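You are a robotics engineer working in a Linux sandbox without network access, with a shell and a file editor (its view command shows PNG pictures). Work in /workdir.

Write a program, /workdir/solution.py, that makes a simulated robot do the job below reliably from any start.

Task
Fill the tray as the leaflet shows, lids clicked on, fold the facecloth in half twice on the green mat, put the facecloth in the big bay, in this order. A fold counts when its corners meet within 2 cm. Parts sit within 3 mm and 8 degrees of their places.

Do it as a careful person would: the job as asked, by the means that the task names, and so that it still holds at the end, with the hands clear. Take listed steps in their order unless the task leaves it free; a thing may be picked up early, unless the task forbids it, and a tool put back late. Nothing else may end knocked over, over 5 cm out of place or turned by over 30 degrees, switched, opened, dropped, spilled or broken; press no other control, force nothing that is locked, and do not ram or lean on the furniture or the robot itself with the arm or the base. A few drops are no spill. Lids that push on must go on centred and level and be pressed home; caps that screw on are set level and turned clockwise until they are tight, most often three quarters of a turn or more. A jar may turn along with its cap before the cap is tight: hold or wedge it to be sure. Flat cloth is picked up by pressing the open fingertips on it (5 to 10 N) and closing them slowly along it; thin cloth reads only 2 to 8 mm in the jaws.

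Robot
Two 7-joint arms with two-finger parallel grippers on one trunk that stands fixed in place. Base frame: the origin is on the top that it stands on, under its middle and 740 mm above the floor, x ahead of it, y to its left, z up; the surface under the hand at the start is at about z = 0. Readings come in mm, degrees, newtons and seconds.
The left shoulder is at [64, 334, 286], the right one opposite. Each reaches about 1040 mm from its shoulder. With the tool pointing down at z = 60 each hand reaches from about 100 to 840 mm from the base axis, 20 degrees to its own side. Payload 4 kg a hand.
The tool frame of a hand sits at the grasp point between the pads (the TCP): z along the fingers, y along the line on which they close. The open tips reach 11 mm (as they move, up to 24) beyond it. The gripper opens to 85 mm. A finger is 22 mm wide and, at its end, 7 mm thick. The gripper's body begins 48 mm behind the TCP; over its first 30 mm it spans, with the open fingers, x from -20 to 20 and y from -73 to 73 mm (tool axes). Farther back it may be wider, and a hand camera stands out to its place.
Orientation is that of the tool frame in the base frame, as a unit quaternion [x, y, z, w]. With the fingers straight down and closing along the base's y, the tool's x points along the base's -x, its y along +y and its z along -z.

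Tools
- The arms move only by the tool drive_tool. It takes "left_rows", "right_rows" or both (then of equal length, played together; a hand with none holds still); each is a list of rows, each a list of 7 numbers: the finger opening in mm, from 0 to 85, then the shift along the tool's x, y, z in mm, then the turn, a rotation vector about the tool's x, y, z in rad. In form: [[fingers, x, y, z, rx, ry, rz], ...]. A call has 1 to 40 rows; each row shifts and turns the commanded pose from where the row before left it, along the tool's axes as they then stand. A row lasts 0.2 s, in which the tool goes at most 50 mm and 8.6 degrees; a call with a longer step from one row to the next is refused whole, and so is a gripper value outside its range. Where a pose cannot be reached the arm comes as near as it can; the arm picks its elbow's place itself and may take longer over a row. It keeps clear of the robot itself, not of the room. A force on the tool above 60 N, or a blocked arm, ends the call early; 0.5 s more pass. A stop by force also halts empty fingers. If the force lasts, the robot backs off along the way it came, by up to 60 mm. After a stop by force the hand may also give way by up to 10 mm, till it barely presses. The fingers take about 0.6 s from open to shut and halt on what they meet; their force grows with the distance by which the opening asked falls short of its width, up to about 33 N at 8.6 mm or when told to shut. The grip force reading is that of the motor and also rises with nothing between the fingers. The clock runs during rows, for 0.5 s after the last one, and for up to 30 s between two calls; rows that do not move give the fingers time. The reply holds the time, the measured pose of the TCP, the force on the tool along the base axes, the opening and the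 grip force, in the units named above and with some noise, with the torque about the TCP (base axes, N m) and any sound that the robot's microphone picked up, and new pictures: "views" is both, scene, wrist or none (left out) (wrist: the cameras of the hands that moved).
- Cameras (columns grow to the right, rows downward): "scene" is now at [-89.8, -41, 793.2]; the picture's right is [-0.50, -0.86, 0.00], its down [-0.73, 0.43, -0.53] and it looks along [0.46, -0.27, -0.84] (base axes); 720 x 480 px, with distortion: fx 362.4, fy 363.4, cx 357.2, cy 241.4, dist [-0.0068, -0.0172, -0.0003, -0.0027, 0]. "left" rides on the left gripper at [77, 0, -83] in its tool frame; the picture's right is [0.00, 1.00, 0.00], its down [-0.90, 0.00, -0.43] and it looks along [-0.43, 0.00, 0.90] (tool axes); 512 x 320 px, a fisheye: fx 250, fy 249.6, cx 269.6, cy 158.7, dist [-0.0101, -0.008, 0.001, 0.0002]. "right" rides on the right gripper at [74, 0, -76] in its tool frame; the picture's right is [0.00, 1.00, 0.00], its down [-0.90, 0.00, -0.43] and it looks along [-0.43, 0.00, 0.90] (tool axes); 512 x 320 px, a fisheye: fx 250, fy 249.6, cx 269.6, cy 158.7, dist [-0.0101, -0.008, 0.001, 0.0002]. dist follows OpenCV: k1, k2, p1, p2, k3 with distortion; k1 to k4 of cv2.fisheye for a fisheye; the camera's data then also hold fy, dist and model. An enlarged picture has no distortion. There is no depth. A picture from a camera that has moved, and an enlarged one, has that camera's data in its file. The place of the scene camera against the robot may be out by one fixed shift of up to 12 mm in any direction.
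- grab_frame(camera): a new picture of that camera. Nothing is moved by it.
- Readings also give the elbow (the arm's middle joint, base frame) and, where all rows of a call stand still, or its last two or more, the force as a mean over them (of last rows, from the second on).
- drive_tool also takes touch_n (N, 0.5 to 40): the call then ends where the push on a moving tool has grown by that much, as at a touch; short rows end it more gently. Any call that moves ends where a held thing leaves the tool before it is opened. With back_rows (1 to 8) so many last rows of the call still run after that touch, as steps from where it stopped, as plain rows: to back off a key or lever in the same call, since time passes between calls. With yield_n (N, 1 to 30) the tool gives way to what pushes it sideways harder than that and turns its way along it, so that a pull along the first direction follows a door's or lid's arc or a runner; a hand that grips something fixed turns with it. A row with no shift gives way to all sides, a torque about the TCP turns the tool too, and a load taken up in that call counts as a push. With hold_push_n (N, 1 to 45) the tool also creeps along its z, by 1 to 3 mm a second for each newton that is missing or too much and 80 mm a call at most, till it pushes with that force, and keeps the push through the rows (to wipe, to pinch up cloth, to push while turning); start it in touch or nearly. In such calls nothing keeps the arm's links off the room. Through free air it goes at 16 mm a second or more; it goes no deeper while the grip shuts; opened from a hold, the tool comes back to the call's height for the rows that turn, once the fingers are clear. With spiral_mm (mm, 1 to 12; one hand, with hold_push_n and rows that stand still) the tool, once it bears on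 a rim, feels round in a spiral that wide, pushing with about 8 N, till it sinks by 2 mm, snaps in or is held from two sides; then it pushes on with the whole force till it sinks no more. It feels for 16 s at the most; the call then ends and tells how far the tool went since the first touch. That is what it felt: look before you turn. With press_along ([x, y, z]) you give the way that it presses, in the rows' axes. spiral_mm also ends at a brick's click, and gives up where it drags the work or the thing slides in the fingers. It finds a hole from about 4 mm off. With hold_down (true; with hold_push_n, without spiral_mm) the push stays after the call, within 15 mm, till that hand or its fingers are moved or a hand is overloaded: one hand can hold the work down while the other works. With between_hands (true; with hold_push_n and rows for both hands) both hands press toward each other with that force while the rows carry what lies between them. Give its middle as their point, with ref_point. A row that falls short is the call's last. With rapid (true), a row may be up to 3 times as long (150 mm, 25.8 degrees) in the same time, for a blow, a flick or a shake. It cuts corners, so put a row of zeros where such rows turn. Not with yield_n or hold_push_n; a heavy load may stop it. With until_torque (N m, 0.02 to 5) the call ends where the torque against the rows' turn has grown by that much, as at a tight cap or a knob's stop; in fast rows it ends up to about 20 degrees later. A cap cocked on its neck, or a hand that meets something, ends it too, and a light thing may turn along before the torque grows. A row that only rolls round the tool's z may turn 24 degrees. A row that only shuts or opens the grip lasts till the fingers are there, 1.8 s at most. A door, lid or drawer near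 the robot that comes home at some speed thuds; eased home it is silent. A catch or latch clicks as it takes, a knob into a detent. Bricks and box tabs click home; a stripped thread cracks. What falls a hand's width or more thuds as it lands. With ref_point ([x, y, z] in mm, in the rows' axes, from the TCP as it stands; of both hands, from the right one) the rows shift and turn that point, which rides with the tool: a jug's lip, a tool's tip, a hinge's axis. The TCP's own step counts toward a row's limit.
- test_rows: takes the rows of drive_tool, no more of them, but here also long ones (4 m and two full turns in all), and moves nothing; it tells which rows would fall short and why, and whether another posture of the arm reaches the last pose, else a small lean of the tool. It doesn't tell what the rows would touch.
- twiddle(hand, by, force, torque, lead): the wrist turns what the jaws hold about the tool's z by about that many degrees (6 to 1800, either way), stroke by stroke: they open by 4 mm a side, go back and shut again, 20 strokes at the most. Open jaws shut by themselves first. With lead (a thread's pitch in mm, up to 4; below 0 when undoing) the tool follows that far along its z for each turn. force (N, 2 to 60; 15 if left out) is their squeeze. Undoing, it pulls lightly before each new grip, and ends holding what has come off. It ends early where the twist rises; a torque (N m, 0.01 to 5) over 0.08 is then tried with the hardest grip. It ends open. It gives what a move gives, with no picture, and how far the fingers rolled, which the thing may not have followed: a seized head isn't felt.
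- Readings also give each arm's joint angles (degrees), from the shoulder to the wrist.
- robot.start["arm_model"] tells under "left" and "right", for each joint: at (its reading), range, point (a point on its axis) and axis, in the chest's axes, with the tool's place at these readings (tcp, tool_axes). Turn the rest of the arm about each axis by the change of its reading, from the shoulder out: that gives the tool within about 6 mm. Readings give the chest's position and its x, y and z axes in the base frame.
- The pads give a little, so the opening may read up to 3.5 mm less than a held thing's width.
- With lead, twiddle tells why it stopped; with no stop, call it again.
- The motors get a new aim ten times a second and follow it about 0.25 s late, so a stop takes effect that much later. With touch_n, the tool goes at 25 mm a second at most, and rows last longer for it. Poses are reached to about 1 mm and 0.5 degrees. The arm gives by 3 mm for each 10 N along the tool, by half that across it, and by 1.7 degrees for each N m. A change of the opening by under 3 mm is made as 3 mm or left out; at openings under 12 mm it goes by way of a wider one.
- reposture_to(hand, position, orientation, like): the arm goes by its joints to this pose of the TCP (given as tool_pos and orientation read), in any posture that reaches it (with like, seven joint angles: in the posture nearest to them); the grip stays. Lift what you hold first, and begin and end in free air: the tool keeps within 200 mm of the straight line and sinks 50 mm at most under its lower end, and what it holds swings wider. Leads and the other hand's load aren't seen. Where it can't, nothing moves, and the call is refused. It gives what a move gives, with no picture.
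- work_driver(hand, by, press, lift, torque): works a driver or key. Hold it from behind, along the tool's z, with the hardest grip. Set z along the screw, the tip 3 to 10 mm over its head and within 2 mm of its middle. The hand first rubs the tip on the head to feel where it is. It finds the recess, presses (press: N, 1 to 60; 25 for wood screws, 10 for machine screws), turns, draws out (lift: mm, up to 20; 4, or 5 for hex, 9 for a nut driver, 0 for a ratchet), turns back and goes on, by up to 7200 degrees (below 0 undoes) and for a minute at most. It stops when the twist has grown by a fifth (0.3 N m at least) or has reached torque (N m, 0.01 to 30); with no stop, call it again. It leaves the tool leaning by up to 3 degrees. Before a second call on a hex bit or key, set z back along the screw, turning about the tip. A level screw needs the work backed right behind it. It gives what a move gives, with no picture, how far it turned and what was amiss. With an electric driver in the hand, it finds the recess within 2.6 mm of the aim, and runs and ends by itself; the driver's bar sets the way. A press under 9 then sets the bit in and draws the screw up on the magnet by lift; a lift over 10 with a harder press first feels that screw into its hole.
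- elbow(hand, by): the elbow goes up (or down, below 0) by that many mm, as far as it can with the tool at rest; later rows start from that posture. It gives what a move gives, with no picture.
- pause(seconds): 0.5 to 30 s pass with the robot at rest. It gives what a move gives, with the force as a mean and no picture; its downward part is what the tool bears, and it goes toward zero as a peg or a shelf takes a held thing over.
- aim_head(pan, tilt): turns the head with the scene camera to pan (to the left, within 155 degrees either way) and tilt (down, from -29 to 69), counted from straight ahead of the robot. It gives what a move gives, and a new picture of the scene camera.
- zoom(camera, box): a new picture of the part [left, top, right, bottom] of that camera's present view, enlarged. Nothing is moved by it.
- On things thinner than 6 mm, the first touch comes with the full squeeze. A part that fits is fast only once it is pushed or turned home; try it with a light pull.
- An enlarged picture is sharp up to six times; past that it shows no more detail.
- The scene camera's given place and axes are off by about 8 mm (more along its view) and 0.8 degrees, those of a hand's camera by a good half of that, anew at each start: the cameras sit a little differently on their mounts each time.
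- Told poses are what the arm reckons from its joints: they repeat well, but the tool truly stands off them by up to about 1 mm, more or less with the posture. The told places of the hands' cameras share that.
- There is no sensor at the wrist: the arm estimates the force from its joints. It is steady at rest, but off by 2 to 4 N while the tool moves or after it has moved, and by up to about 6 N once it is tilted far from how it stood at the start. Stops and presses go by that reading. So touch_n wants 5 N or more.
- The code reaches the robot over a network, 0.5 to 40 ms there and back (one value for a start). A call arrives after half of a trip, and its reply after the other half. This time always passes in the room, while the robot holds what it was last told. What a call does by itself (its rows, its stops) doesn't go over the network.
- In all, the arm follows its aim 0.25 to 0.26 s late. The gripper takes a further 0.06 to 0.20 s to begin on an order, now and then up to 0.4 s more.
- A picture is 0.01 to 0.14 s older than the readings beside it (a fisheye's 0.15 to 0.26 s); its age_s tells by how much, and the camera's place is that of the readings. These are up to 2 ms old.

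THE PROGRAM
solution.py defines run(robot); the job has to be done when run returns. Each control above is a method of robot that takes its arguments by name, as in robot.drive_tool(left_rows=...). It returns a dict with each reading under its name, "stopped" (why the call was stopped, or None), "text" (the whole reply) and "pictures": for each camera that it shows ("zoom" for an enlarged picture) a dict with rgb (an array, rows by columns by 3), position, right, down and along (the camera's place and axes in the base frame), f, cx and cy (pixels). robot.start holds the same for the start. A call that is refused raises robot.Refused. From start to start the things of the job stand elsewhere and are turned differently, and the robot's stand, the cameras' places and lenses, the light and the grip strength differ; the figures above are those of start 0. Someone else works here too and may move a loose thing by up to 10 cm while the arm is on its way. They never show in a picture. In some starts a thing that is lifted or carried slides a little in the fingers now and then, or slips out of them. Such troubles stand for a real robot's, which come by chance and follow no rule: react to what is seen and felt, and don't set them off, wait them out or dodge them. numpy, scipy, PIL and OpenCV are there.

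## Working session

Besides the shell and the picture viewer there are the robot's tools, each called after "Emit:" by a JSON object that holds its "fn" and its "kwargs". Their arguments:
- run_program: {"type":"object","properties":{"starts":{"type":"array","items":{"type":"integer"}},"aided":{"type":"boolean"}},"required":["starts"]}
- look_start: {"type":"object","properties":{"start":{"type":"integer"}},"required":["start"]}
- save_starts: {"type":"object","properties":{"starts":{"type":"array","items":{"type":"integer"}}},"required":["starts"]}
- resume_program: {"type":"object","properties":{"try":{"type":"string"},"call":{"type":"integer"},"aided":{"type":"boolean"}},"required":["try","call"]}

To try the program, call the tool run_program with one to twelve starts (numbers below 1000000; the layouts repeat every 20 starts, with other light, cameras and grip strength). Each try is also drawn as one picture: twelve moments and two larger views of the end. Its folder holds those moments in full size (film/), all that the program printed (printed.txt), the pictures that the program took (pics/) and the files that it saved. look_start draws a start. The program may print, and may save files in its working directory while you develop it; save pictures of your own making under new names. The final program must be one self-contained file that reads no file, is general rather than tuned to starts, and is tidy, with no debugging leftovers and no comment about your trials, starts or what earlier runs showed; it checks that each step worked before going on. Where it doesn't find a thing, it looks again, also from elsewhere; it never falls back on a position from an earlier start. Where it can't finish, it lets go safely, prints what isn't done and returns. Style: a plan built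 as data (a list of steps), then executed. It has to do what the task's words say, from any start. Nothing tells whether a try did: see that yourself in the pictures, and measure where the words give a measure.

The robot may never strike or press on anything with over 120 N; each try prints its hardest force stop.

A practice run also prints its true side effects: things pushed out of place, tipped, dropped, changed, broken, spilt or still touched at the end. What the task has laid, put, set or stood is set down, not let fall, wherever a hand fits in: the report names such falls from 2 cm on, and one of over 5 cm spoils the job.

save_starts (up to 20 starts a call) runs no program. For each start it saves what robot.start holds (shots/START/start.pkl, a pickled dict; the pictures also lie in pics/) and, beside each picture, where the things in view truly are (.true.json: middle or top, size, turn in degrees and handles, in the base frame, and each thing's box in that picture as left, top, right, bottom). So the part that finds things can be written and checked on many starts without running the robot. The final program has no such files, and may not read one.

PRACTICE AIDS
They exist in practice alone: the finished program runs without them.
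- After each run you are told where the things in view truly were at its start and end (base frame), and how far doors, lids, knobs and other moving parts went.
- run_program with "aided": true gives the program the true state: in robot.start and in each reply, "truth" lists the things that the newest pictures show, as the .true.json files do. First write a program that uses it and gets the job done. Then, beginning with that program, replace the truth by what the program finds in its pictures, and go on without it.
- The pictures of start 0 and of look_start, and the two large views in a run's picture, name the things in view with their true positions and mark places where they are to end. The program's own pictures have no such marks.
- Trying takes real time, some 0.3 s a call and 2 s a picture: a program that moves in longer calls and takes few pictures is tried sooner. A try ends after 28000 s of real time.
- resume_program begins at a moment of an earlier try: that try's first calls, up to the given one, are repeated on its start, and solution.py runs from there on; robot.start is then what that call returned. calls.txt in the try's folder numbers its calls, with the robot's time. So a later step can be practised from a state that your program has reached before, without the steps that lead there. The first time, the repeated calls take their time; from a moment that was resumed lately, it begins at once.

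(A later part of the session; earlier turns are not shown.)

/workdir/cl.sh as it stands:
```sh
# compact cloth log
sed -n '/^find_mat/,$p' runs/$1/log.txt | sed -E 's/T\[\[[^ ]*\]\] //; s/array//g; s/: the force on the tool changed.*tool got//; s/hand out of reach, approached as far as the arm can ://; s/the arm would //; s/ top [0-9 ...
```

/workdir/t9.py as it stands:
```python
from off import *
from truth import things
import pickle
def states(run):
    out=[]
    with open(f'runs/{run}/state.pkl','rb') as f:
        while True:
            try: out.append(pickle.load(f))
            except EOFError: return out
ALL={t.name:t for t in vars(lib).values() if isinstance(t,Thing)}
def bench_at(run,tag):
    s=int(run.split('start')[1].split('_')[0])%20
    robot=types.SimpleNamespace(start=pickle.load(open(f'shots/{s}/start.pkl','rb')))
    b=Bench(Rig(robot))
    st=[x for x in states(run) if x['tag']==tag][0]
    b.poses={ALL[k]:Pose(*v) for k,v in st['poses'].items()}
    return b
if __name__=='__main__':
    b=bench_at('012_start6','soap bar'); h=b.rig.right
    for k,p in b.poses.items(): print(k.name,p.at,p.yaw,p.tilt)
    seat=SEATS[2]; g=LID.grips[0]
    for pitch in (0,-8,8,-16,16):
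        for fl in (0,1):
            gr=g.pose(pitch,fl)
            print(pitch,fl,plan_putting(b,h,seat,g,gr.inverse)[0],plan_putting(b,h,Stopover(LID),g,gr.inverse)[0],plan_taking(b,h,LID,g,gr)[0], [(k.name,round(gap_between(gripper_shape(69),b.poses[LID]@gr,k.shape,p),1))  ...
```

Emit:
{"fn": "run_program", "kwargs": {"starts": [100,101,102,104,105,106,107,110,112,115,117,119], "aided": true}}

```text
start 100: the program ran to its end; ended at 605 s after 255 calls; force stops 0; side effects: none; picture: runs/029_start100/film.png
truly, at the start (base frame, mm): soap case middle [451.0, -696.0, 10.0], turned 165.0 degrees; soap bar middle [649.0, -738.0, 12.0], turned 161.0 degrees; pocket comb middle [645.0, -601.0, 25.0], turned 45.0 degrees; toothbrush middle [582.0, -664.0, 68.0], turned -45.0 degrees; toothpaste tube middle [745.0, -601.0, 45.0], turned 160.0 degrees; balm stick middle [549.0, -762.0, 26.0], turned 20.0 degrees; soap case lid middle [627.0, -503.0, 11.0], turned 29.0 degrees; toothbrush cap middle [511.0, -811.0, 32.0], turned -115.0 degrees; balm cap middle [526.0, -600.0, 11.0], turned 88.0 degrees; facecloth middle [205.0, -238.0, 22.0], its own corners [[247.0, -168.0, 12.0], [242.0, -257.0, 2.0], [291.0, -222.0, 3.0], [63.0, -239.0, 3.0]], 24% lying open; green mat top [173.0, -251.0, 0.0], turned -45.0 degrees; big bay top [444.0, -440.0, 8.0], turned -45.0 degrees; tray middle [400.0, -484.0, 17.0], turned -45.0 degrees; brush holder middle [626.0, -620.0, 15.0], turned -45.0 degrees; wash set leaflet middle [649.0, -260.0, 133.0], turned -38.0 degrees
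truly, at the end (base frame, mm): soap case middle [451.0, -696.0, 10.0], turned 165.0 degrees; soap bar middle [649.0, -738.0, 12.0], turned 161.0 degrees; pocket comb middle [645.0, -601.0, 25.0], turned 45.0 degrees; toothbrush middle [582.0, -664.0, 68.0], turned -45.0 degrees; toothpaste tube middle [745.0, -601.0, 45.0], turned 160.0 degrees; balm stick middle [549.0, -762.0, 26.0], turned 20.0 degrees; soap case lid middle [627.0, -503.0, 11.0], turned 29.0 degrees; toothbrush cap middle [511.0, -811.0, 32.0], turned -115.0 degrees; balm cap middle [526.0, -600.0, 11.0], turned 88.0 degrees; facecloth middle [265.0, -260.0, 28.0], its own corners [[254.0, -274.0, 3.0], [285.0, -288.0, 3.0], [248.0, -280.0, 34.0], [214.0, -213.0, 4.0]], 21% lying open; green mat top [173.0, -251.0, 0.0], turned -45.0 degrees; big bay top [444.0, -440.0, 8.0], turned -45.0 degrees; tray middle [400.0, -484.0, 17.0], turned -45.0 degrees; brush holder middle [626.0, -620.0, 15.0], turned -45.0 degrees; wash set leaflet middle [649.0, -260.0, 133.0], turned -38.0 degrees

start 101: the program ran to its end; ended at 516 s after 205 calls; force stops 0; side effects: none; picture: runs/029_start101/film.png
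truly, at the start (base frame, mm): soap case middle [489.0, -744.0, 10.0], turned -19.0 degrees; soap bar middle [476.0, -626.0, 12.0], turned 48.0 degrees; pocket comb middle [714.0, -501.0, 25.0], turned 42.0 degrees; toothbrush middle [648.0, -560.0, 68.0], turned -48.0 degrees; toothpaste tube middle [535.0, -660.0, 45.0], turned 161.0 degrees; balm stick middle [566.0, -812.0, 26.0], turned -52.0 degrees; soap case lid middle [798.0, -573.0, 11.0], turned 29.0 degrees; toothbrush cap middle [395.0, -692.0, 32.0], turned 159.0 degrees; balm cap middle [631.0, -651.0, 11.0], turned 28.0 degrees; facecloth middle [143.0, -178.0, 21.0], its own corners [[129.0, -112.0, 22.0], [180.0, -174.0, 2.0], [165.0, -120.0, 3.0], [18.0, -249.0, 6.0]], 24% lying open; green mat top [173.0, -251.0, 0.0], turned -45.0 degrees; big bay top [444.0, -440.0, 8.0], turned -45.0 degrees; wash set leaflet middle [630.0, -140.0, 133.0], turned -40.0 degrees; tray middle [400.0, -484.0, 17.0], turned -45.0 degrees
truly, at the end (base frame, mm): soap case middle [489.0, -744.0, 10.0], turned -19.0 degrees; soap bar middle [476.0, -626.0, 12.0], turned 48.0 degrees; pocket comb middle [714.0, -501.0, 25.0], turned 42.0 degrees; toothbrush middle [648.0, -560.0, 68.0], turned -48.0 degrees; toothpaste tube middle [535.0, -660.0, 45.0], turned 161.0 degrees; balm stick middle [566.0, -812.0, 26.0], turned -52.0 degrees; soap case lid middle [798.0, -573.0, 11.0], turned 29.0 degrees; toothbrush cap middle [395.0, -692.0, 32.0], turned 159.0 degrees; balm cap middle [631.0, -651.0, 11.0], turned 28.0 degrees; facecloth middle [449.0, -433.0, 21.0], its own corners [[454.0, -337.0, 34.0], [446.0, -328.0, 21.0], [457.0, -334.0, 16.0], [455.0, -338.0, 11.0]], 26% lying open; green mat top [173.0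, -251.0, 0.0], turned -45.0 degrees; big bay top [444.0, -440.0, 8.0], turned -45.0 degrees; tray middle [400.0, -484.0, 17.0], turned -45.0 degrees; wash set leaflet middle [630.0, -140.0, 133.0], turned -40.0 degrees

start 102: the program ran to its end; ended at 327 s after 135 calls; force stops 0; side effects: none; picture: runs/029_start102/film.png
truly, at the start (base frame, mm): soap case middle [435.0, -702.0, 10.0], turned -146.0 degrees; soap bar middle [595.0, -874.0, 12.0], turned -51.0 degrees; pocket comb middle [631.0, -599.0, 25.0], turned 48.0 degrees; toothbrush middle [572.0, -666.0, 68.0], turned -42.0 degrees; toothpaste tube middle [609.0, -502.0, 45.0], turned -21.0 degrees; balm stick middle [707.0, -724.0, 26.0], turned 53.0 degrees; soap case lid middle [552.0, -564.0, 11.0], turned -145.0 degrees; toothbrush cap middle [698.0, -651.0, 32.0], turned 70.0 degrees; balm cap middle [490.0, -610.0, 11.0], turned 170.0 degrees; facecloth middle [112.0, -214.0, 21.0], its own corners [[109.0, -142.0, 18.0], [152.0, -211.0, 2.0], [170.0, -147.0, 3.0], [-18.0, -282.0, 5.0]], 24% lying open; green mat top [173.0, -251.0, 0.0], turned -45.0 degrees; big bay top [444.0, -440.0, 8.0], turned -45.0 degrees; tray middle [400.0, -484.0, 17.0], turned -45.0 degrees; wash set leaflet middle [668.0, -296.0, 133.0], turned -46.0 degrees; brush holder middle [613.0, -619.0, 15.0], turned -42.0 degrees
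truly, at the end (base frame, mm): soap case middle [435.0, -702.0, 10.0], turned -146.0 degrees; soap bar middle [595.0, -874.0, 12.0], turned -51.0 degrees; pocket comb middle [631.0, -599.0, 25.0], turned 48.0 degrees; toothbrush middle [572.0, -666.0, 68.0], turned -42.0 degrees; toothpaste tube middle [609.0, -502.0, 45.0], turned -21.0 degrees; balm stick middle [707.0, -724.0, 26.0], turned 53.0 degrees; soap case lid middle [552.0, -564.0, 11.0], turned -145.0 degrees; toothbrush cap middle [698.0, -651.0, 32.0], turned 70.0 degrees; balm cap middle [490.0, -610.0, 11.0], turned 170.0 degrees; facecloth middle [458.0, -438.0, 21.0], its own corners [[467.0, -338.0, 11.0], [457.0, -343.0, 21.0], [474.0, -339.0, 17.0], [477.0, -347.0, 26.0]], 26% lying open; green mat top [173.0, -251.0, 0.0], turned -45.0 degrees; big bay top [444.0, -440.0, 8.0], turned -45.0 degrees; wash set leaflet middle [668.0, -296.0, 133.0], turned -46.0 degrees; tray middle [400.0, -484.0, 17.0], turned -45.0 degrees

start 104: the program ran to its end; ended at 446 s after 177 calls; force stops 0; side effects: none; picture: runs/029_start104/film.png
truly, at the start (base frame, mm): soap case middle [652.0, -790.0, 10.0], turned -26.0 degrees; soap bar middle [477.0, -673.0, 12.0], turned -144.0 degrees; pocket comb middle [620.0, -631.0, 25.0], turned 41.0 degrees; toothbrush middle [552.0, -689.0, 68.0], turned -49.0 degrees; toothpaste tube middle [523.0, -575.0, 45.0], turned -4.0 degrees; balm stick middle [685.0, -554.0, 26.0], turned 51.0 degrees; soap case lid middle [619.0, -510.0, 11.0], turned 46.0 degrees; toothbrush cap middle [697.0, -640.0, 32.0], turned 169.0 degrees; balm cap middle [523.0, -820.0, 11.0], turned 55.0 degrees; facecloth middle [95.0, -212.0, 22.0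], its own corners [[120.0, -147.0, 14.0], [130.0, -225.0, 3.0], [141.0, -170.0, 4.0], [-48.0, -223.0, 3.0]], 23% lying open; green mat top [173.0, -251.0, 0.0], turned -45.0 degrees; big bay top [444.0, -440.0, 8.0], turned -45.0 degrees; tray middle [400.0, -484.0, 17.0], turned -45.0 degrees; wash set leaflet middle [671.0, -256.0, 133.0], turned -50.0 degrees; brush holder middle [599.0, -648.0, 15.0], turned -49.0 degrees
truly, at the end (base frame, mm): soap case middle [652.0, -790.0, 10.0], turned -26.0 degrees; soap bar middle [477.0, -673.0, 12.0], turned -144.0 degrees; pocket comb middle [620.0, -631.0, 25.0], turned 41.0 degrees; toothbrush middle [552.0, -689.0, 68.0], turned -49.0 degrees; toothpaste tube middle [523.0, -575.0, 45.0], turned -4.0 degrees; balm stick middle [685.0, -554.0, 26.0], turned 51.0 degrees; soap case lid middle [619.0, -510.0, 11.0], turned 46.0 degrees; toothbrush cap middle [697.0, -640.0, 32.0], turned 169.0 degrees; balm cap middle [523.0, -820.0, 11.0], turned 55.0 degrees; facecloth middle [453.0, -439.0, 20.0], its own corners [[459.0, -338.0, 13.0], [457.0, -339.0, 19.0], [455.0, -338.0, 24.0], [460.0, -348.0, 31.0]], 26% lying open; green mat top [173.0, -251.0, 0.0], turned -45.0 degrees; big bay top [444.0, -440.0, 8.0], turned -45.0 degrees; tray middle [400.0, -484.0, 17.0], turned -45.0 degrees; wash set leaflet middle [671.0, -256.0, 133.0], turned -50.0 degrees

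start 105: the program ran to its end; ended at 329 s after 135 calls; force stops 0; side effects: none; picture: runs/029_start105/film.png
truly, at the start (base frame, mm): soap case middle [457.0, -745.0, 10.0], turned 107.0 degrees; soap bar middle [794.0, -536.0, 12.0], turned 44.0 degrees; pocket comb middle [652.0, -585.0, 25.0], turned 45.0 degrees; toothbrush middle [589.0, -648.0, 68.0], turned -45.0 degrees; toothpaste tube middle [717.0, -668.0, 45.0], turned 119.0 degrees; balm stick middle [497.0, -842.0, 26.0], turned -81.0 degrees; soap case lid middle [571.0, -538.0, 11.0], turned 32.0 degrees; toothbrush cap middle [556.0, -789.0, 32.0], turned -141.0 degrees; balm cap middle [488.0, -675.0, 11.0], turned -118.0 degrees; facecloth middle [156.0, -165.0, 21.0], its own corners [[152.0, -96.0, 18.0], [195.0, -163.0, 2.0], [220.0, -100.0, 3.0], [25.0, -233.0, 4.0]], 24% lying open; green mat top [173.0, -251.0, 0.0], turned -45.0 degrees; big bay top [444.0, -440.0, 8.0], turned -45.0 degrees; wash set leaflet middle [592.0, -166.0, 133.0], turned -61.0 degrees; tray middle [400.0, -484.0, 17.0], turned -45.0 degrees
truly, at the end (base frame, mm): soap case middle [457.0, -745.0, 10.0], turned 107.0 degrees; soap bar middle [794.0, -536.0, 12.0], turned 44.0 degrees; pocket comb middle [652.0, -585.0, 25.0], turned 45.0 degrees; toothbrush middle [589.0, -648.0, 68.0], turned -45.0 degrees; toothpaste tube middle [717.0, -668.0, 45.0], turned 119.0 degrees; balm stick middle [497.0, -842.0, 26.0], turned -81.0 degrees; soap case lid middle [571.0, -538.0, 11.0], turned 32.0 degrees; toothbrush cap middle [556.0, -789.0, 32.0], turned -141.0 degrees; balm cap middle [488.0, -675.0, 11.0], turned -118.0 degrees; facecloth middle [455.0, -440.0, 21.0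], its own corners [[466.0, -342.0, 11.0], [465.0, -343.0, 17.0], [466.0, -338.0, 22.0], [462.0, -345.0, 29.0]], 25% lying open; green mat top [173.0, -251.0, 0.0], turned -45.0 degrees; big bay top [444.0, -440.0, 8.0], turned -45.0 degrees; wash set leaflet middle [592.0, -166.0, 133.0], turned -61.0 degrees; tray middle [400.0, -484.0, 17.0], turned -45.0 degrees

start 106: the program ran to its end; ended at 586 s after 225 calls; force stops 0; side effects: face towel is still touched; picture: runs/029_start106/film.png
truly, at the start (base frame, mm): soap case middle [432.0, -705.0, 10.0], turned 43.0 degrees; soap bar middle [514.0, -621.0, 12.0], turned 45.0 degrees; pocket comb middle [684.0, -565.0, 25.0], turned 35.0 degrees; toothbrush middle [612.0, -617.0, 68.0], turned -55.0 degrees; toothpaste tube middle [746.0, -622.0, 45.0], turned -48.0 degrees; balm stick middle [464.0, -788.0, 26.0], turned 148.0 degrees; soap case lid middle [577.0, -521.0, 11.0], turned 41.0 degrees; toothbrush cap middle [633.0, -446.0, 32.0], turned 127.0 degrees; balm cap middle [669.0, -691.0, 11.0], turned -32.0 degrees; facecloth middle [105.0, -163.0, 22.0], its own corners [[136.0, -96.0, 27.0], [138.0, -186.0, 2.0], [181.0, -133.0, 3.0], [-34.0, -153.0, 3.0]], 24% lying open; green mat top [173.0, -251.0, 0.0], turned -45.0 degrees; big bay top [444.0, -440.0, 8.0], turned -45.0 degrees; tray middle [400.0, -484.0, 17.0], turned -45.0 degrees; wash set leaflet middle [667.0, -278.0, 133.0], turned -50.0 degrees; brush holder middle [662.0, -581.0, 15.0], turned -55.0 degrees
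truly, at the end (base frame, mm): soap case middle [432.0, -705.0, 10.0], turned 43.0 degrees; soap bar middle [514.0, -621.0, 12.0], turned 45.0 degrees; pocket comb middle [684.0, -565.0, 25.0], turned 35.0 degrees; toothbrush middle [612.0, -617.0, 68.0], turned -55.0 degrees; toothpaste tube middle [746.0, -622.0, 45.0], turned -48.0 degrees; balm stick middle [464.0, -788.0, 26.0], turned 148.0 degrees; soap case lid middle [577.0, -521.0, 11.0], turned 41.0 degrees; toothbrush cap middle [633.0, -446.0, 32.0], turned 127.0 degrees; balm cap middle [669.0, -691.0, 11.0], turned -32.0 degrees; facecloth middle [271.0, -216.0, 186.0], its own corners [[234.0, -178.0, 114.0], [205.0, -191.0, 190.0], [303.0, -167.0, 109.0], [262.0, -207.0, 74.0]], 15% lying open; green mat top [173.0, -251.0, 0.0], turned -45.0 degrees; big bay top [444.0, -440.0, 8.0], turned -45.0 degrees; tray middle [400.0, -484.0, 17.0], turned -45.0 degrees; brush holder middle [662.0, -581.0, 15.0], turned -55.0 degrees; wash set leaflet middle [667.0, -278.0, 133.0], turned -50.0 degrees

start 107: the program ran to its end; ended at 330 s after 136 calls; force stops 0; side effects: none; picture: runs/029_start107/film.png
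truly, at the start (base frame, mm): soap case middle [455.0, -725.0, 10.0], turned 30.0 degrees; soap bar middle [526.0, -578.0, 12.0], turned -110.0 degrees; pocket comb middle [629.0, -592.0, 25.0], turned 47.0 degrees; toothbrush middle [569.0, -658.0, 68.0], turned -43.0 degrees; toothpaste tube middle [596.0, -836.0, 45.0], turned -50.0 degrees; balm stick middle [611.0, -784.0, 26.0], turned 1.0 degrees; soap case lid middle [656.0, -452.0, 11.0], turned 40.0 degrees; toothbrush cap middle [513.0, -822.0, 32.0], turned 110.0 degrees; balm cap middle [710.0, -637.0, 11.0], turned 44.0 degrees; facecloth middle [148.0, -167.0, 21.0], its own corners [[135.0, -90.0, 11.0], [186.0, -160.0, 2.0], [202.0, -99.0, 3.0], [20.0, -246.0, 5.0]], 23% lying open; green mat top [173.0, -251.0, 0.0], turned -45.0 degrees; big bay top [444.0, -440.0, 8.0], turned -45.0 degrees; tray middle [400.0, -484.0, 17.0], turned -45.0 degrees; brush holder middle [611.0, -612.0, 15.0], turned -43.0 degrees; wash set leaflet middle [664.0, -208.0, 133.0], turned -44.0 degrees
truly, at the end (base frame, mm): soap case middle [455.0, -725.0, 10.0], turned 30.0 degrees; soap bar middle [526.0, -578.0, 12.0], turned -110.0 degrees; pocket comb middle [629.0, -592.0, 25.0], turned 47.0 degrees; toothbrush middle [569.0, -658.0, 68.0], turned -43.0 degrees; toothpaste tube middle [596.0, -836.0, 45.0], turned -50.0 degrees; balm stick middle [611.0, -784.0, 26.0], turned 1.0 degrees; soap case lid middle [656.0, -452.0, 11.0], turned 40.0 degrees; toothbrush cap middle [513.0, -822.0, 32.0], turned 110.0 degrees; balm cap middle [710.0, -637.0, 11.0], turned 44.0 degrees; facecloth middle [442.0, -443.0, 21.0], its own corners [[445.0, -348.0, 11.0], [439.0, -348.0, 15.0], [427.0, -338.0, 17.0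], [439.0, -345.0, 26.0]], 26% lying open; green mat top [173.0, -251.0, 0.0], turned -45.0 degrees; big bay top [444.0, -440.0, 8.0], turned -45.0 degrees; tray middle [400.0, -484.0, 17.0], turned -45.0 degrees; wash set leaflet middle [664.0, -208.0, 133.0], turned -44.0 degrees

start 110: the program ran to its end; ended at 412 s after 167 calls; force stops 0; side effects: none; picture: runs/029_start110/film.png
truly, at the start (base frame, mm): soap case middle [775.0, -621.0, 10.0], turned 1.0 degrees; soap bar middle [468.0, -675.0, 12.0], turned 56.0 degrees; pocket comb middle [638.0, -608.0, 25.0], turned 42.0 degrees; toothbrush middle [571.0, -667.0, 68.0], turned -48.0 degrees; toothpaste tube middle [505.0, -766.0, 45.0], turned -54.0 degrees; balm stick middle [547.0, -715.0, 26.0], turned 109.0 degrees; soap case lid middle [574.0, -526.0, 11.0], turned 41.0 degrees; toothbrush cap middle [585.0, -807.0, 32.0], turned 49.0 degrees; balm cap middle [445.0, -739.0, 11.0], turned 137.0 degrees; facecloth middle [166.0, -189.0, 22.0], its own corners [[158.0, -119.0, 18.0], [203.0, -189.0, 2.0], [217.0, -137.0, 4.0], [36.0, -252.0, 5.0]], 23% lying open; green mat top [173.0, -251.0, 0.0], turned -45.0 degrees; big bay top [444.0, -440.0, 8.0], turned -45.0 degrees; wash set leaflet middle [629.0, -214.0, 133.0], turned -26.0 degrees; tray middle [400.0, -484.0, 17.0], turned -45.0 degrees
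truly, at the end (base frame, mm): soap case middle [775.0, -621.0, 10.0], turned 1.0 degrees; soap bar middle [468.0, -675.0, 12.0], turned 56.0 degrees; pocket comb middle [638.0, -608.0, 25.0], turned 42.0 degrees; toothbrush middle [571.0, -667.0, 68.0], turned -48.0 degrees; toothpaste tube middle [505.0, -766.0, 45.0], turned -54.0 degrees; balm stick middle [547.0, -715.0, 26.0], turned 109.0 degrees; soap case lid middle [574.0, -526.0, 11.0], turned 41.0 degrees; toothbrush cap middle [585.0, -807.0, 32.0], turned 49.0 degrees; balm cap middle [445.0, -739.0, 11.0], turned 137.0 degrees; facecloth middle [446.0, -444.0, 21.0], its own corners [[455.0, -348.0, 28.0], [441.0, -353.0, 11.0], [446.0, -346.0, 16.0], [441.0, -335.0, 17.0]], 27% lying open; green mat top [173.0, -251.0, 0.0], turned -45.0 degrees; big bay top [444.0, -440.0, 8.0], turned -45.0 degrees; wash set leaflet middle [629.0, -214.0, 133.0], turned -26.0 degrees; tray middle [400.0, -484.0, 17.0], turned -45.0 degrees

start 112: the program ran to its end; ended at 571 s after 229 calls; force stops 0; side effects: none; picture: runs/029_start112/film.png
truly, at the start (base frame, mm): soap case middle [645.0, -754.0, 10.0], turned 18.0 degrees; soap bar middle [489.0, -608.0, 12.0], turned -124.0 degrees; pocket comb middle [649.0, -570.0, 25.0], turned 45.0 degrees; toothbrush middle [586.0, -633.0, 68.0], turned -45.0 degrees; toothpaste tube middle [542.0, -825.0, 45.0], turned -63.0 degrees; balm stick middle [430.0, -668.0, 26.0], turned -74.0 degrees; soap case lid middle [704.0, -644.0, 11.0], turned -33.0 degrees; toothbrush cap middle [650.0, -449.0, 32.0], turned 142.0 degrees; balm cap middle [593.0, -521.0, 11.0], turned -121.0 degrees; facecloth middle [187.0, -161.0, 23.0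], its own corners [[164.0, -38.0, 9.0], [219.0, -179.0, 3.0], [249.0, -121.0, 3.0], [62.0, -149.0, 4.0]], 24% lying open; green mat top [173.0, -251.0, 0.0], turned -45.0 degrees; big bay top [444.0, -440.0, 8.0], turned -45.0 degrees; wash set leaflet middle [676.0, -239.0, 133.0], turned -46.0 degrees; tray middle [400.0, -484.0, 17.0], turned -45.0 degrees
truly, at the end (base frame, mm): soap case middle [645.0, -754.0, 10.0], turned 18.0 degrees; soap bar middle [489.0, -608.0, 12.0], turned -124.0 degrees; pocket comb middle [649.0, -570.0, 25.0], turned 45.0 degrees; toothbrush middle [586.0, -633.0, 68.0], turned -45.0 degrees; toothpaste tube middle [542.0, -825.0, 45.0], turned -63.0 degrees; balm stick middle [430.0, -668.0, 26.0], turned -74.0 degrees; soap case lid middle [704.0, -644.0, 11.0], turned -33.0 degrees; toothbrush cap middle [650.0, -449.0, 32.0], turned 142.0 degrees; balm cap middle [593.0, -521.0, 11.0], turned -121.0 degrees; facecloth middle [456.0, -439.0, 21.0], its own corners [[456.0, -337.0, 11.0], [457.0, -336.0, 17.0], [455.0, -341.0, 24.0], [470.0, -349.0, 32.0]], 25% lying open; green mat top [173.0, -251.0, 0.0], turned -45.0 degrees; big bay top [444.0, -440.0, 8.0], turned -45.0 degrees; tray middle [400.0, -484.0, 17.0], turned -45.0 degrees; wash set leaflet middle [676.0, -239.0, 133.0], turned -46.0 degrees

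start 115: the program ran to its end; ended at 323 s after 135 calls; force stops 0; side effects: none; picture: runs/029_start115/film.png
truly, at the start (base frame, mm): soap case middle [481.0, -649.0, 10.0], turned 41.0 degrees; soap bar middle [520.0, -774.0, 12.0], turned -137.0 degrees; pocket comb middle [676.0, -572.0, 25.0], turned 36.0 degrees; toothbrush middle [604.0, -625.0, 68.0], turned -54.0 degrees; toothpaste tube middle [742.0, -637.0, 45.0], turned 90.0 degrees; balm stick middle [496.0, -853.0, 26.0], turned 14.0 degrees; soap case lid middle [558.0, -549.0, 11.0], turned 49.0 degrees; toothbrush cap middle [617.0, -718.0, 32.0], turned -36.0 degrees; balm cap middle [346.0, -711.0, 11.0], turned -114.0 degrees; facecloth middle [183.0, -225.0, 20.0], its own corners [[195.0, -157.0, 19.0], [221.0, -231.0, 2.0], [237.0, -175.0, 3.0], [44.0, -266.0, 4.0]], 24% lying open; green mat top [173.0, -251.0, 0.0], turned -45.0 degrees; big bay top [444.0, -440.0, 8.0], turned -45.0 degrees; wash set leaflet middle [607.0, -143.0, 133.0], turned -52.0 degrees; tray middle [400.0, -484.0, 17.0], turned -45.0 degrees
truly, at the end (base frame, mm): soap case middle [481.0, -649.0, 10.0], turned 41.0 degrees; soap bar middle [520.0, -774.0, 12.0], turned -137.0 degrees; pocket comb middle [676.0, -572.0, 25.0], turned 36.0 degrees; toothbrush middle [604.0, -625.0, 68.0], turned -54.0 degrees; toothpaste tube middle [742.0, -637.0, 45.0], turned 90.0 degrees; balm stick middle [496.0, -853.0, 26.0], turned 14.0 degrees; soap case lid middle [558.0, -549.0, 11.0], turned 49.0 degrees; toothbrush cap middle [617.0, -718.0, 32.0], turned -36.0 degrees; balm cap middle [346.0, -711.0, 11.0], turned -114.0 degrees; facecloth middle [463.0, -449.0, 21.0],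 its own corners [[466.0, -345.0, 11.0], [480.0, -359.0, 37.0], [465.0, -352.0, 26.0], [465.0, -353.0, 18.0]], 24% lying open; green mat top [173.0, -251.0, 0.0], turned -45.0 degrees; big bay top [444.0, -440.0, 8.0], turned -45.0 degrees; wash set leaflet middle [607.0, -143.0, 133.0], turned -52.0 degrees; tray middle [400.0, -484.0, 17.0], turned -45.0 degrees

start 117: the program ran to its end; ended at 331 s after 135 calls; force stops 0; side effects: none; picture: runs/029_start117/film.png
truly, at the start (base frame, mm): soap case middle [490.0, -744.0, 10.0], turned 166.0 degrees; soap bar middle [502.0, -601.0, 12.0], turned 18.0 degrees; pocket comb middle [676.0, -600.0, 25.0], turned 45.0 degrees; toothbrush middle [613.0, -662.0, 68.0], turned -45.0 degrees; toothpaste tube middle [732.0, -698.0, 45.0], turned -26.0 degrees; balm stick middle [618.0, -793.0, 26.0], turned -28.0 degrees; soap case lid middle [610.0, -537.0, 11.0], turned 54.0 degrees; toothbrush cap middle [393.0, -728.0, 32.0], turned -127.0 degrees; balm cap middle [642.0, -706.0, 11.0], turned 52.0 degrees; facecloth middle [127.0, -192.0, 25.0], its own corners [[146.0, -89.0, 3.0], [164.0, -211.0, 3.0], [191.0, -154.0, 3.0], [-4.0, -209.0, 3.0]], 23% lying open; green mat top [173.0, -251.0, 0.0], turned -45.0 degrees; big bay top [444.0, -440.0, 8.0], turned -45.0 degrees; tray middle [400.0, -484.0, 17.0], turned -45.0 degrees; wash set leaflet middle [648.0, -215.0, 133.0], turned -29.0 degrees; brush holder middle [657.0, -619.0, 15.0], turned -45.0 degrees
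truly, at the end (base frame, mm): soap case middle [490.0, -744.0, 10.0], turned 166.0 degrees; soap bar middle [502.0, -601.0, 12.0], turned 18.0 degrees; pocket comb middle [676.0, -600.0, 25.0], turned 45.0 degrees; toothbrush middle [613.0, -662.0, 68.0], turned -45.0 degrees; toothpaste tube middle [732.0, -698.0, 45.0], turned -26.0 degrees; balm stick middle [618.0, -793.0, 26.0], turned -28.0 degrees; soap case lid middle [610.0, -537.0, 11.0], turned 54.0 degrees; toothbrush cap middle [393.0, -728.0, 32.0], turned -127.0 degrees; balm cap middle [642.0, -706.0, 11.0], turned 52.0 degrees; facecloth middle [454.0, -442.0, 21.0], its own corners [[457.0, -342.0, 11.0], [457.0, -341.0, 17.0], [459.0, -339.0, 22.0], [464.0, -349.0, 28.0]], 26% lying open; green mat top [173.0, -251.0, 0.0], turned -45.0 degrees; big bay top [444.0, -440.0, 8.0], turned -45.0 degrees; wash set leaflet middle [648.0, -215.0, 133.0], turned -29.0 degrees; tray middle [400.0, -484.0, 17.0], turned -45.0 degrees

start 119: the program ran to its end; ended at 539 s after 211 calls; force stops 0; side effects: none; picture: runs/029_start119/film.png
truly, at the start (base frame, mm): soap case middle [428.0, -692.0, 10.0], turned 64.0 degrees; soap bar middle [514.0, -754.0, 12.0], turned -24.0 degrees; pocket comb middle [683.0, -572.0, 25.0], turned 40.0 degrees; toothbrush middle [615.0, -629.0, 68.0], turned -50.0 degrees; toothpaste tube middle [518.0, -876.0, 45.0], turned 163.0 degrees; balm stick middle [551.0, -813.0, 26.0], turned 57.0 degrees; soap case lid middle [709.0, -743.0, 11.0], turned -45.0 degrees; toothbrush cap middle [523.0, -608.0, 32.0], turned 72.0 degrees; balm cap middle [599.0, -825.0, 11.0], turned -86.0 degrees; facecloth middle [117.0, -156.0, 22.0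], its own corners [[142.0, -83.0, 15.0], [156.0, -175.0, 3.0], [187.0, -123.0, 3.0], [-22.0, -162.0, 3.0]], 24% lying open; green mat top [173.0, -251.0, 0.0], turned -45.0 degrees; big bay top [444.0, -440.0, 8.0], turned -45.0 degrees; wash set leaflet middle [620.0, -208.0, 133.0], turned -45.0 degrees; tray middle [400.0, -484.0, 17.0], turned -45.0 degrees
truly, at the end (base frame, mm): soap case middle [428.0, -692.0, 10.0], turned 64.0 degrees; soap bar middle [514.0, -754.0, 12.0], turned -24.0 degrees; pocket comb middle [683.0, -572.0, 25.0], turned 40.0 degrees; toothbrush middle [615.0, -629.0, 68.0], turned -50.0 degrees; toothpaste tube middle [518.0, -876.0, 45.0], turned 163.0 degrees; balm stick middle [551.0, -813.0, 26.0], turned 57.0 degrees; soap case lid middle [709.0, -743.0, 11.0], turned -45.0 degrees; toothbrush cap middle [523.0, -608.0, 32.0], turned 72.0 degrees; balm cap middle [599.0, -825.0, 11.0], turned -86.0 degrees; facecloth middle [217.0, -245.0, 9.0], its own corners [[321.0, -335.0, 22.0], [121.0, -215.0, 8.0], [189.0, -57.0, 7.0], [402.0, -264.0, 3.0]], 67% lying open; green mat top [173.0, -251.0, 0.0], turned -45.0 degrees; big bay top [444.0, -440.0, 8.0], turned -45.0 degrees; tray middle [400.0, -484.0, 17.0], turned -45.0 degrees; brush holder middle [662.0, -589.0, 15.0], turned -50.0 degrees; wash set leaflet middle [620.0, -208.0, 133.0], turned -45.0 degrees
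```

```bash
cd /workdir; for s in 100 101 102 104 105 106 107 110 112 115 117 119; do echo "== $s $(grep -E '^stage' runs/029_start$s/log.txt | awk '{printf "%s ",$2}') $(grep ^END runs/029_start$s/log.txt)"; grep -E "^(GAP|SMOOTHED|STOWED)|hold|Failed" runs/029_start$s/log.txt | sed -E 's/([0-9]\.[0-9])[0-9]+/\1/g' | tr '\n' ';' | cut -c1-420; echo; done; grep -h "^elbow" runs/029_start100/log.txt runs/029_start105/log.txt
```

```text
== 100 0 0 1 0 0 0 0 0 0 0 0 0 0 0 0 0  END 605.4 2631.0
    raise StepFailed("the first fold did not come right");<run_path>.StepFailed: the first fold did not come right;

== 101 0 1 -1 0 1 -1  END 516.0 2185.92
GAP 6 9.5 true [8 13 283 291 295 303] n180;  hold [4.2, 160.1];GAP 12 12.2 true [7 8 9 10 11 18] n195;STOWED 12.0 true [1 4 4 12 13 13] n205 [-78.8 82.5 -8.];

== 102 0 1 -1  END 327.1 1590.6
GAP 6 10.5 true [14 14 281 284 295 298] n110;  hold [-7.8, 157.1];GAP 12 13.2 true [5 6 7 13 15 18] n125;STOWED 18.6 true [7 9 11 13 17 20] n135 [-57. 91.1 -8.];

== 104 0 0 1 -1  END 445.6 1896.84
GAP 6 10.6 true [7 17 281 287 294 301] n152;  hold [4.5, 162.6];GAP 12 10.3 true [2 6 7 8 9 10] n167;STOWED 11.6 true [2 2 4 9 10 11] n177 [-70.8 81.6 -8.];

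== 105 0 1 -1  END 328.5 1443.2
GAP 6 2.5 true [1 7 289 289 294 294] n110;  hold [2.6, 158.0];GAP 12 6.5 true [1 5 5 6 8 9] n125;STOWED 6.7 true [1 4 4 5 5 8] n135 [-56.4 85.2 -8.];

== 106 0 0 1 0 0 1 0 0  END 585.8 2707.3

== 107 0 1 -1  END 329.7 1437.62
GAP 6 9.5 true [8 12 284 291 295 303] n111;  hold [4.0, 159.1];GAP 12 14.5 true [2 7 9 13 15 22] n126;STOWED 13.0 true [3 6 7 14 16 21] n136 [-78. 66.3 -8.];

== 110 0 0 1 -1  END 411.8 1861.16
GAP 6 7.0 true [5 12 286 290 295 298] n142;  hold [3.5, 161.2];GAP 12 11.7 true [3 11 12 12 13 24] n157;STOWED 16.5 true [9 9 12 15 18 19] n167 [-65.7 71.7 -8.];

== 112 0 1 0 1 -1  END 570.8 2654.1
GAP 6 11.8 true [5 14 284 289 298 303] n204;  hold [2.4, 161.4];GAP 12 14.5 true [4 5 7 11 16 16] n219;STOWED 20.0 true [1 4 5 17 18 18] n229 [-69.8 81.8 -8.];

== 115 0 1 -1  END 322.5 1418.17
GAP 6 8.5 true [6 11 292 293 293 294] n110;  hold [1.8, 159.7];GAP 12 19.6 true [4 11 11 15 17 18] n125;STOWED 25.1 true [1 7 8 16 17 20] n135 [-24.8 40.1 -8.];

== 117 0 1 -1  END 330.6 1533.58
GAP 6 12.2 true [5 13 286 291 298 303] n110;  hold [2.5, 162.5];GAP 12 12.5 true [5 6 7 8 11 13] n125;STOWED 11.7 true [1 3 4 10 11 11] n135 [-65.8 80.2 -8.];

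== 119 0 0 0 0 0  END 539.1 2703.1

elbow [-4.9 15.7 27.3 97.8 -7.7 68.4 7.9] [175.9 -346. 690.1] [-4.9 15.7 27.3 97.8 -7.7 68.4 7.9] [175.1 -346. 690.] 65.7
elbow [61.9 31. -4.2 97.2 -2.2 28.2 129.7] [165.8 142. 647.1] [61.9 31. -4.2 97.2 -2.2 28.2 129.7] [165.8 142. 647.1] 66.5
elbow [-28.8 15. -3.4 97.2 1.1 67.5 -1.] [153.1 -386.9 692.1] [-28.8 15. -3.4 97.2 1.1 67.5 -1.] [153.1 -386.9 692.1] 66.1
elbow [61.3 31. -5.2 97.4 -1. 27.9 128.6] [169.2 143. 647.1] [61.3 31. -5.2 97.4 -1. 27.9 128.6] [169.2 143. 647.1] 66.9
```

```bash
cd /workdir && python3 cl.py 029_start100 029_start106 029_start119 | sed -E 's/>short[0-9]+short[0-9]+ lay-?[0-9]+-/lay/g; s/ > >/ >/g' | cut -c1-330; python3 t15.py 6 029_start119 029_start106
```

```text
== 029_start100 
 see29 .24 stage 0 PL w8.3 3:47 >  | see36 .43 PR w4.7 1:22 > 
 see47 .36 PL w3.9 3:78 > lay304 >  | see58 .34 PL w3.6 2:14 > lay216 > 
 see70 .65 stage 0 PR w3.9 3:16 >  | see78 .32 PL w7.5 1:59 > lay30-325 > guard 
 see89 .47 PL w4.4 2:15 > lay243 >  | see101 .54 stage 1 PL w3.9 1:19 PR w3.6 0:31 guard >short83short73 > guard 
 see115 .48 stage 0 PR w8.1 0:5  | see125 .47 PL w10.4 1:17 guard >short194 guard >short285 guard guard 
 see135 .26 stage 0 guard PL w11.2 3:28 guard >short229 > guard  | see147 .25 stage 0 PL w10.4 3:21 guard >short253 > guard 
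 see157 .22 stage 0 PL w9.9 0:26 guard >short214 > guard  | see167 .19 stage 0 PL w8.8 0:16 guard >short237 > guard 
 see177 .2 stage 0 PL w8.8 3:25 guard >short236 > guard  | see187 .2 stage 0 PL w8.8 0:78 guard >short201 > guard 
 see197 .15 stage 0 PL w9.9 1:15 guard >short244 > guard  | see207 .17 stage 0 PL w9.9 1:55 guard >short237 > guard 
 see217 .19 stage 0 PL w8.3 0:29 guard >short221 > guard  | see227 .19 stage 0 PL w6.8 2:45 guard >short215 > guard 
 see237 .23 stage 0 PL w6.8 2:32 guard >short208 > guard  | see247 .19 stage 0 PL w7.5 2:60 guard >short220 > raise StepFailed("the first fold did not come right") <run_path>.StepFailed: the first fold did not come right END 605.4 2631.0
== 029_start106 
 see29 .24 stage 0 PL w6.7 0:48 >  | see36 .46 PR w7.7 2:16 > 
 see47 .48 PL w7.9 0:83 > lay0-324 >  | see58 .33 PL w6.5 1:26 > lay196 > 
 see70 .36 stage 0 PL w8.4 1:3 >  | see77 .34 PR w8.4 2:25 > 
 see88 .38 PL w6.0 0:64 > lay319 >  | see99 .44 PL w4.8 1:31 > lay256 > 
 see111 .61 stage 1 PL w4.8 0:23 PR w4.3 2:13 >  | see125 .5 stage 0 PR w4.8 1:17 > 
 see133 .38 PL w8.9 3:90 > lay265 >  | see144 .4 PL w8.4 0:14 > lay224 > 
 see156 .35 stage 0 PR w4.8 3:19 >  | see164 .48 PL w4.1 2:43 > lay0-334 > guard 
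 see175 .37 PL w4.3 0:20 > lay236 > guard  | see187 .65 stage 1 PL w4.3 1:33 PR w4.8 2:27 guard >short101short103 > guard 
 see201 .41 stage 0 PR w10.1 2:30 guard  | see211 .4 PL w13.2 1:11 guard >short240 > guard 
 see221 .23 stage 0 PL w6.5 0:44 guard >short248 if time.time()-T0>CAP[0]: raise TimeoutError TimeoutError END 585.8 2707.3
== 029_start119 
 see29 .24 stage 0 PL w8.8 0:60 >  | see36 .46 PR w4.3 2:15 > 
 see47 .31 PL w5.2 3:69 > lay271 >  | see58 .29 
 see60 .29  | see62 .29 
 see68 .33 stage 0 PR w4.3 1:22 >  | see76 .21 
 see78 .21  | see80 .21 
 see82 .21  | see88 .21 stage 0 PL w8.0 3:44 > 
 see95 .45 PR w7.6 2:34 >  | see106 .27 PL w10.8 3:48 > lay163 > 
 see117 .28 PL w8.4 0:14 > lay276 >  | see129 .34 stage 0 PR w7.1 2:34 
 see139 .36 PL w9.2 0:26 >short7 >  | see148 .37 PR w4.1 2:28 > 
 see159 .43 PL w4.8 1:15 > lay292 > guard  | see170 .41 PL w4.1 3:21 > lay217 > 
 see182 .66 stage 0 PR w5.6 0:22 >  | see190 .3 PL w7.6 2:65 > lay235 > 
 see201 .52 PL w4.1 1:20 > lay223 > if time.time()-T0>CAP[0]: raise TimeoutError TimeoutError END 539.1 2703.1
```

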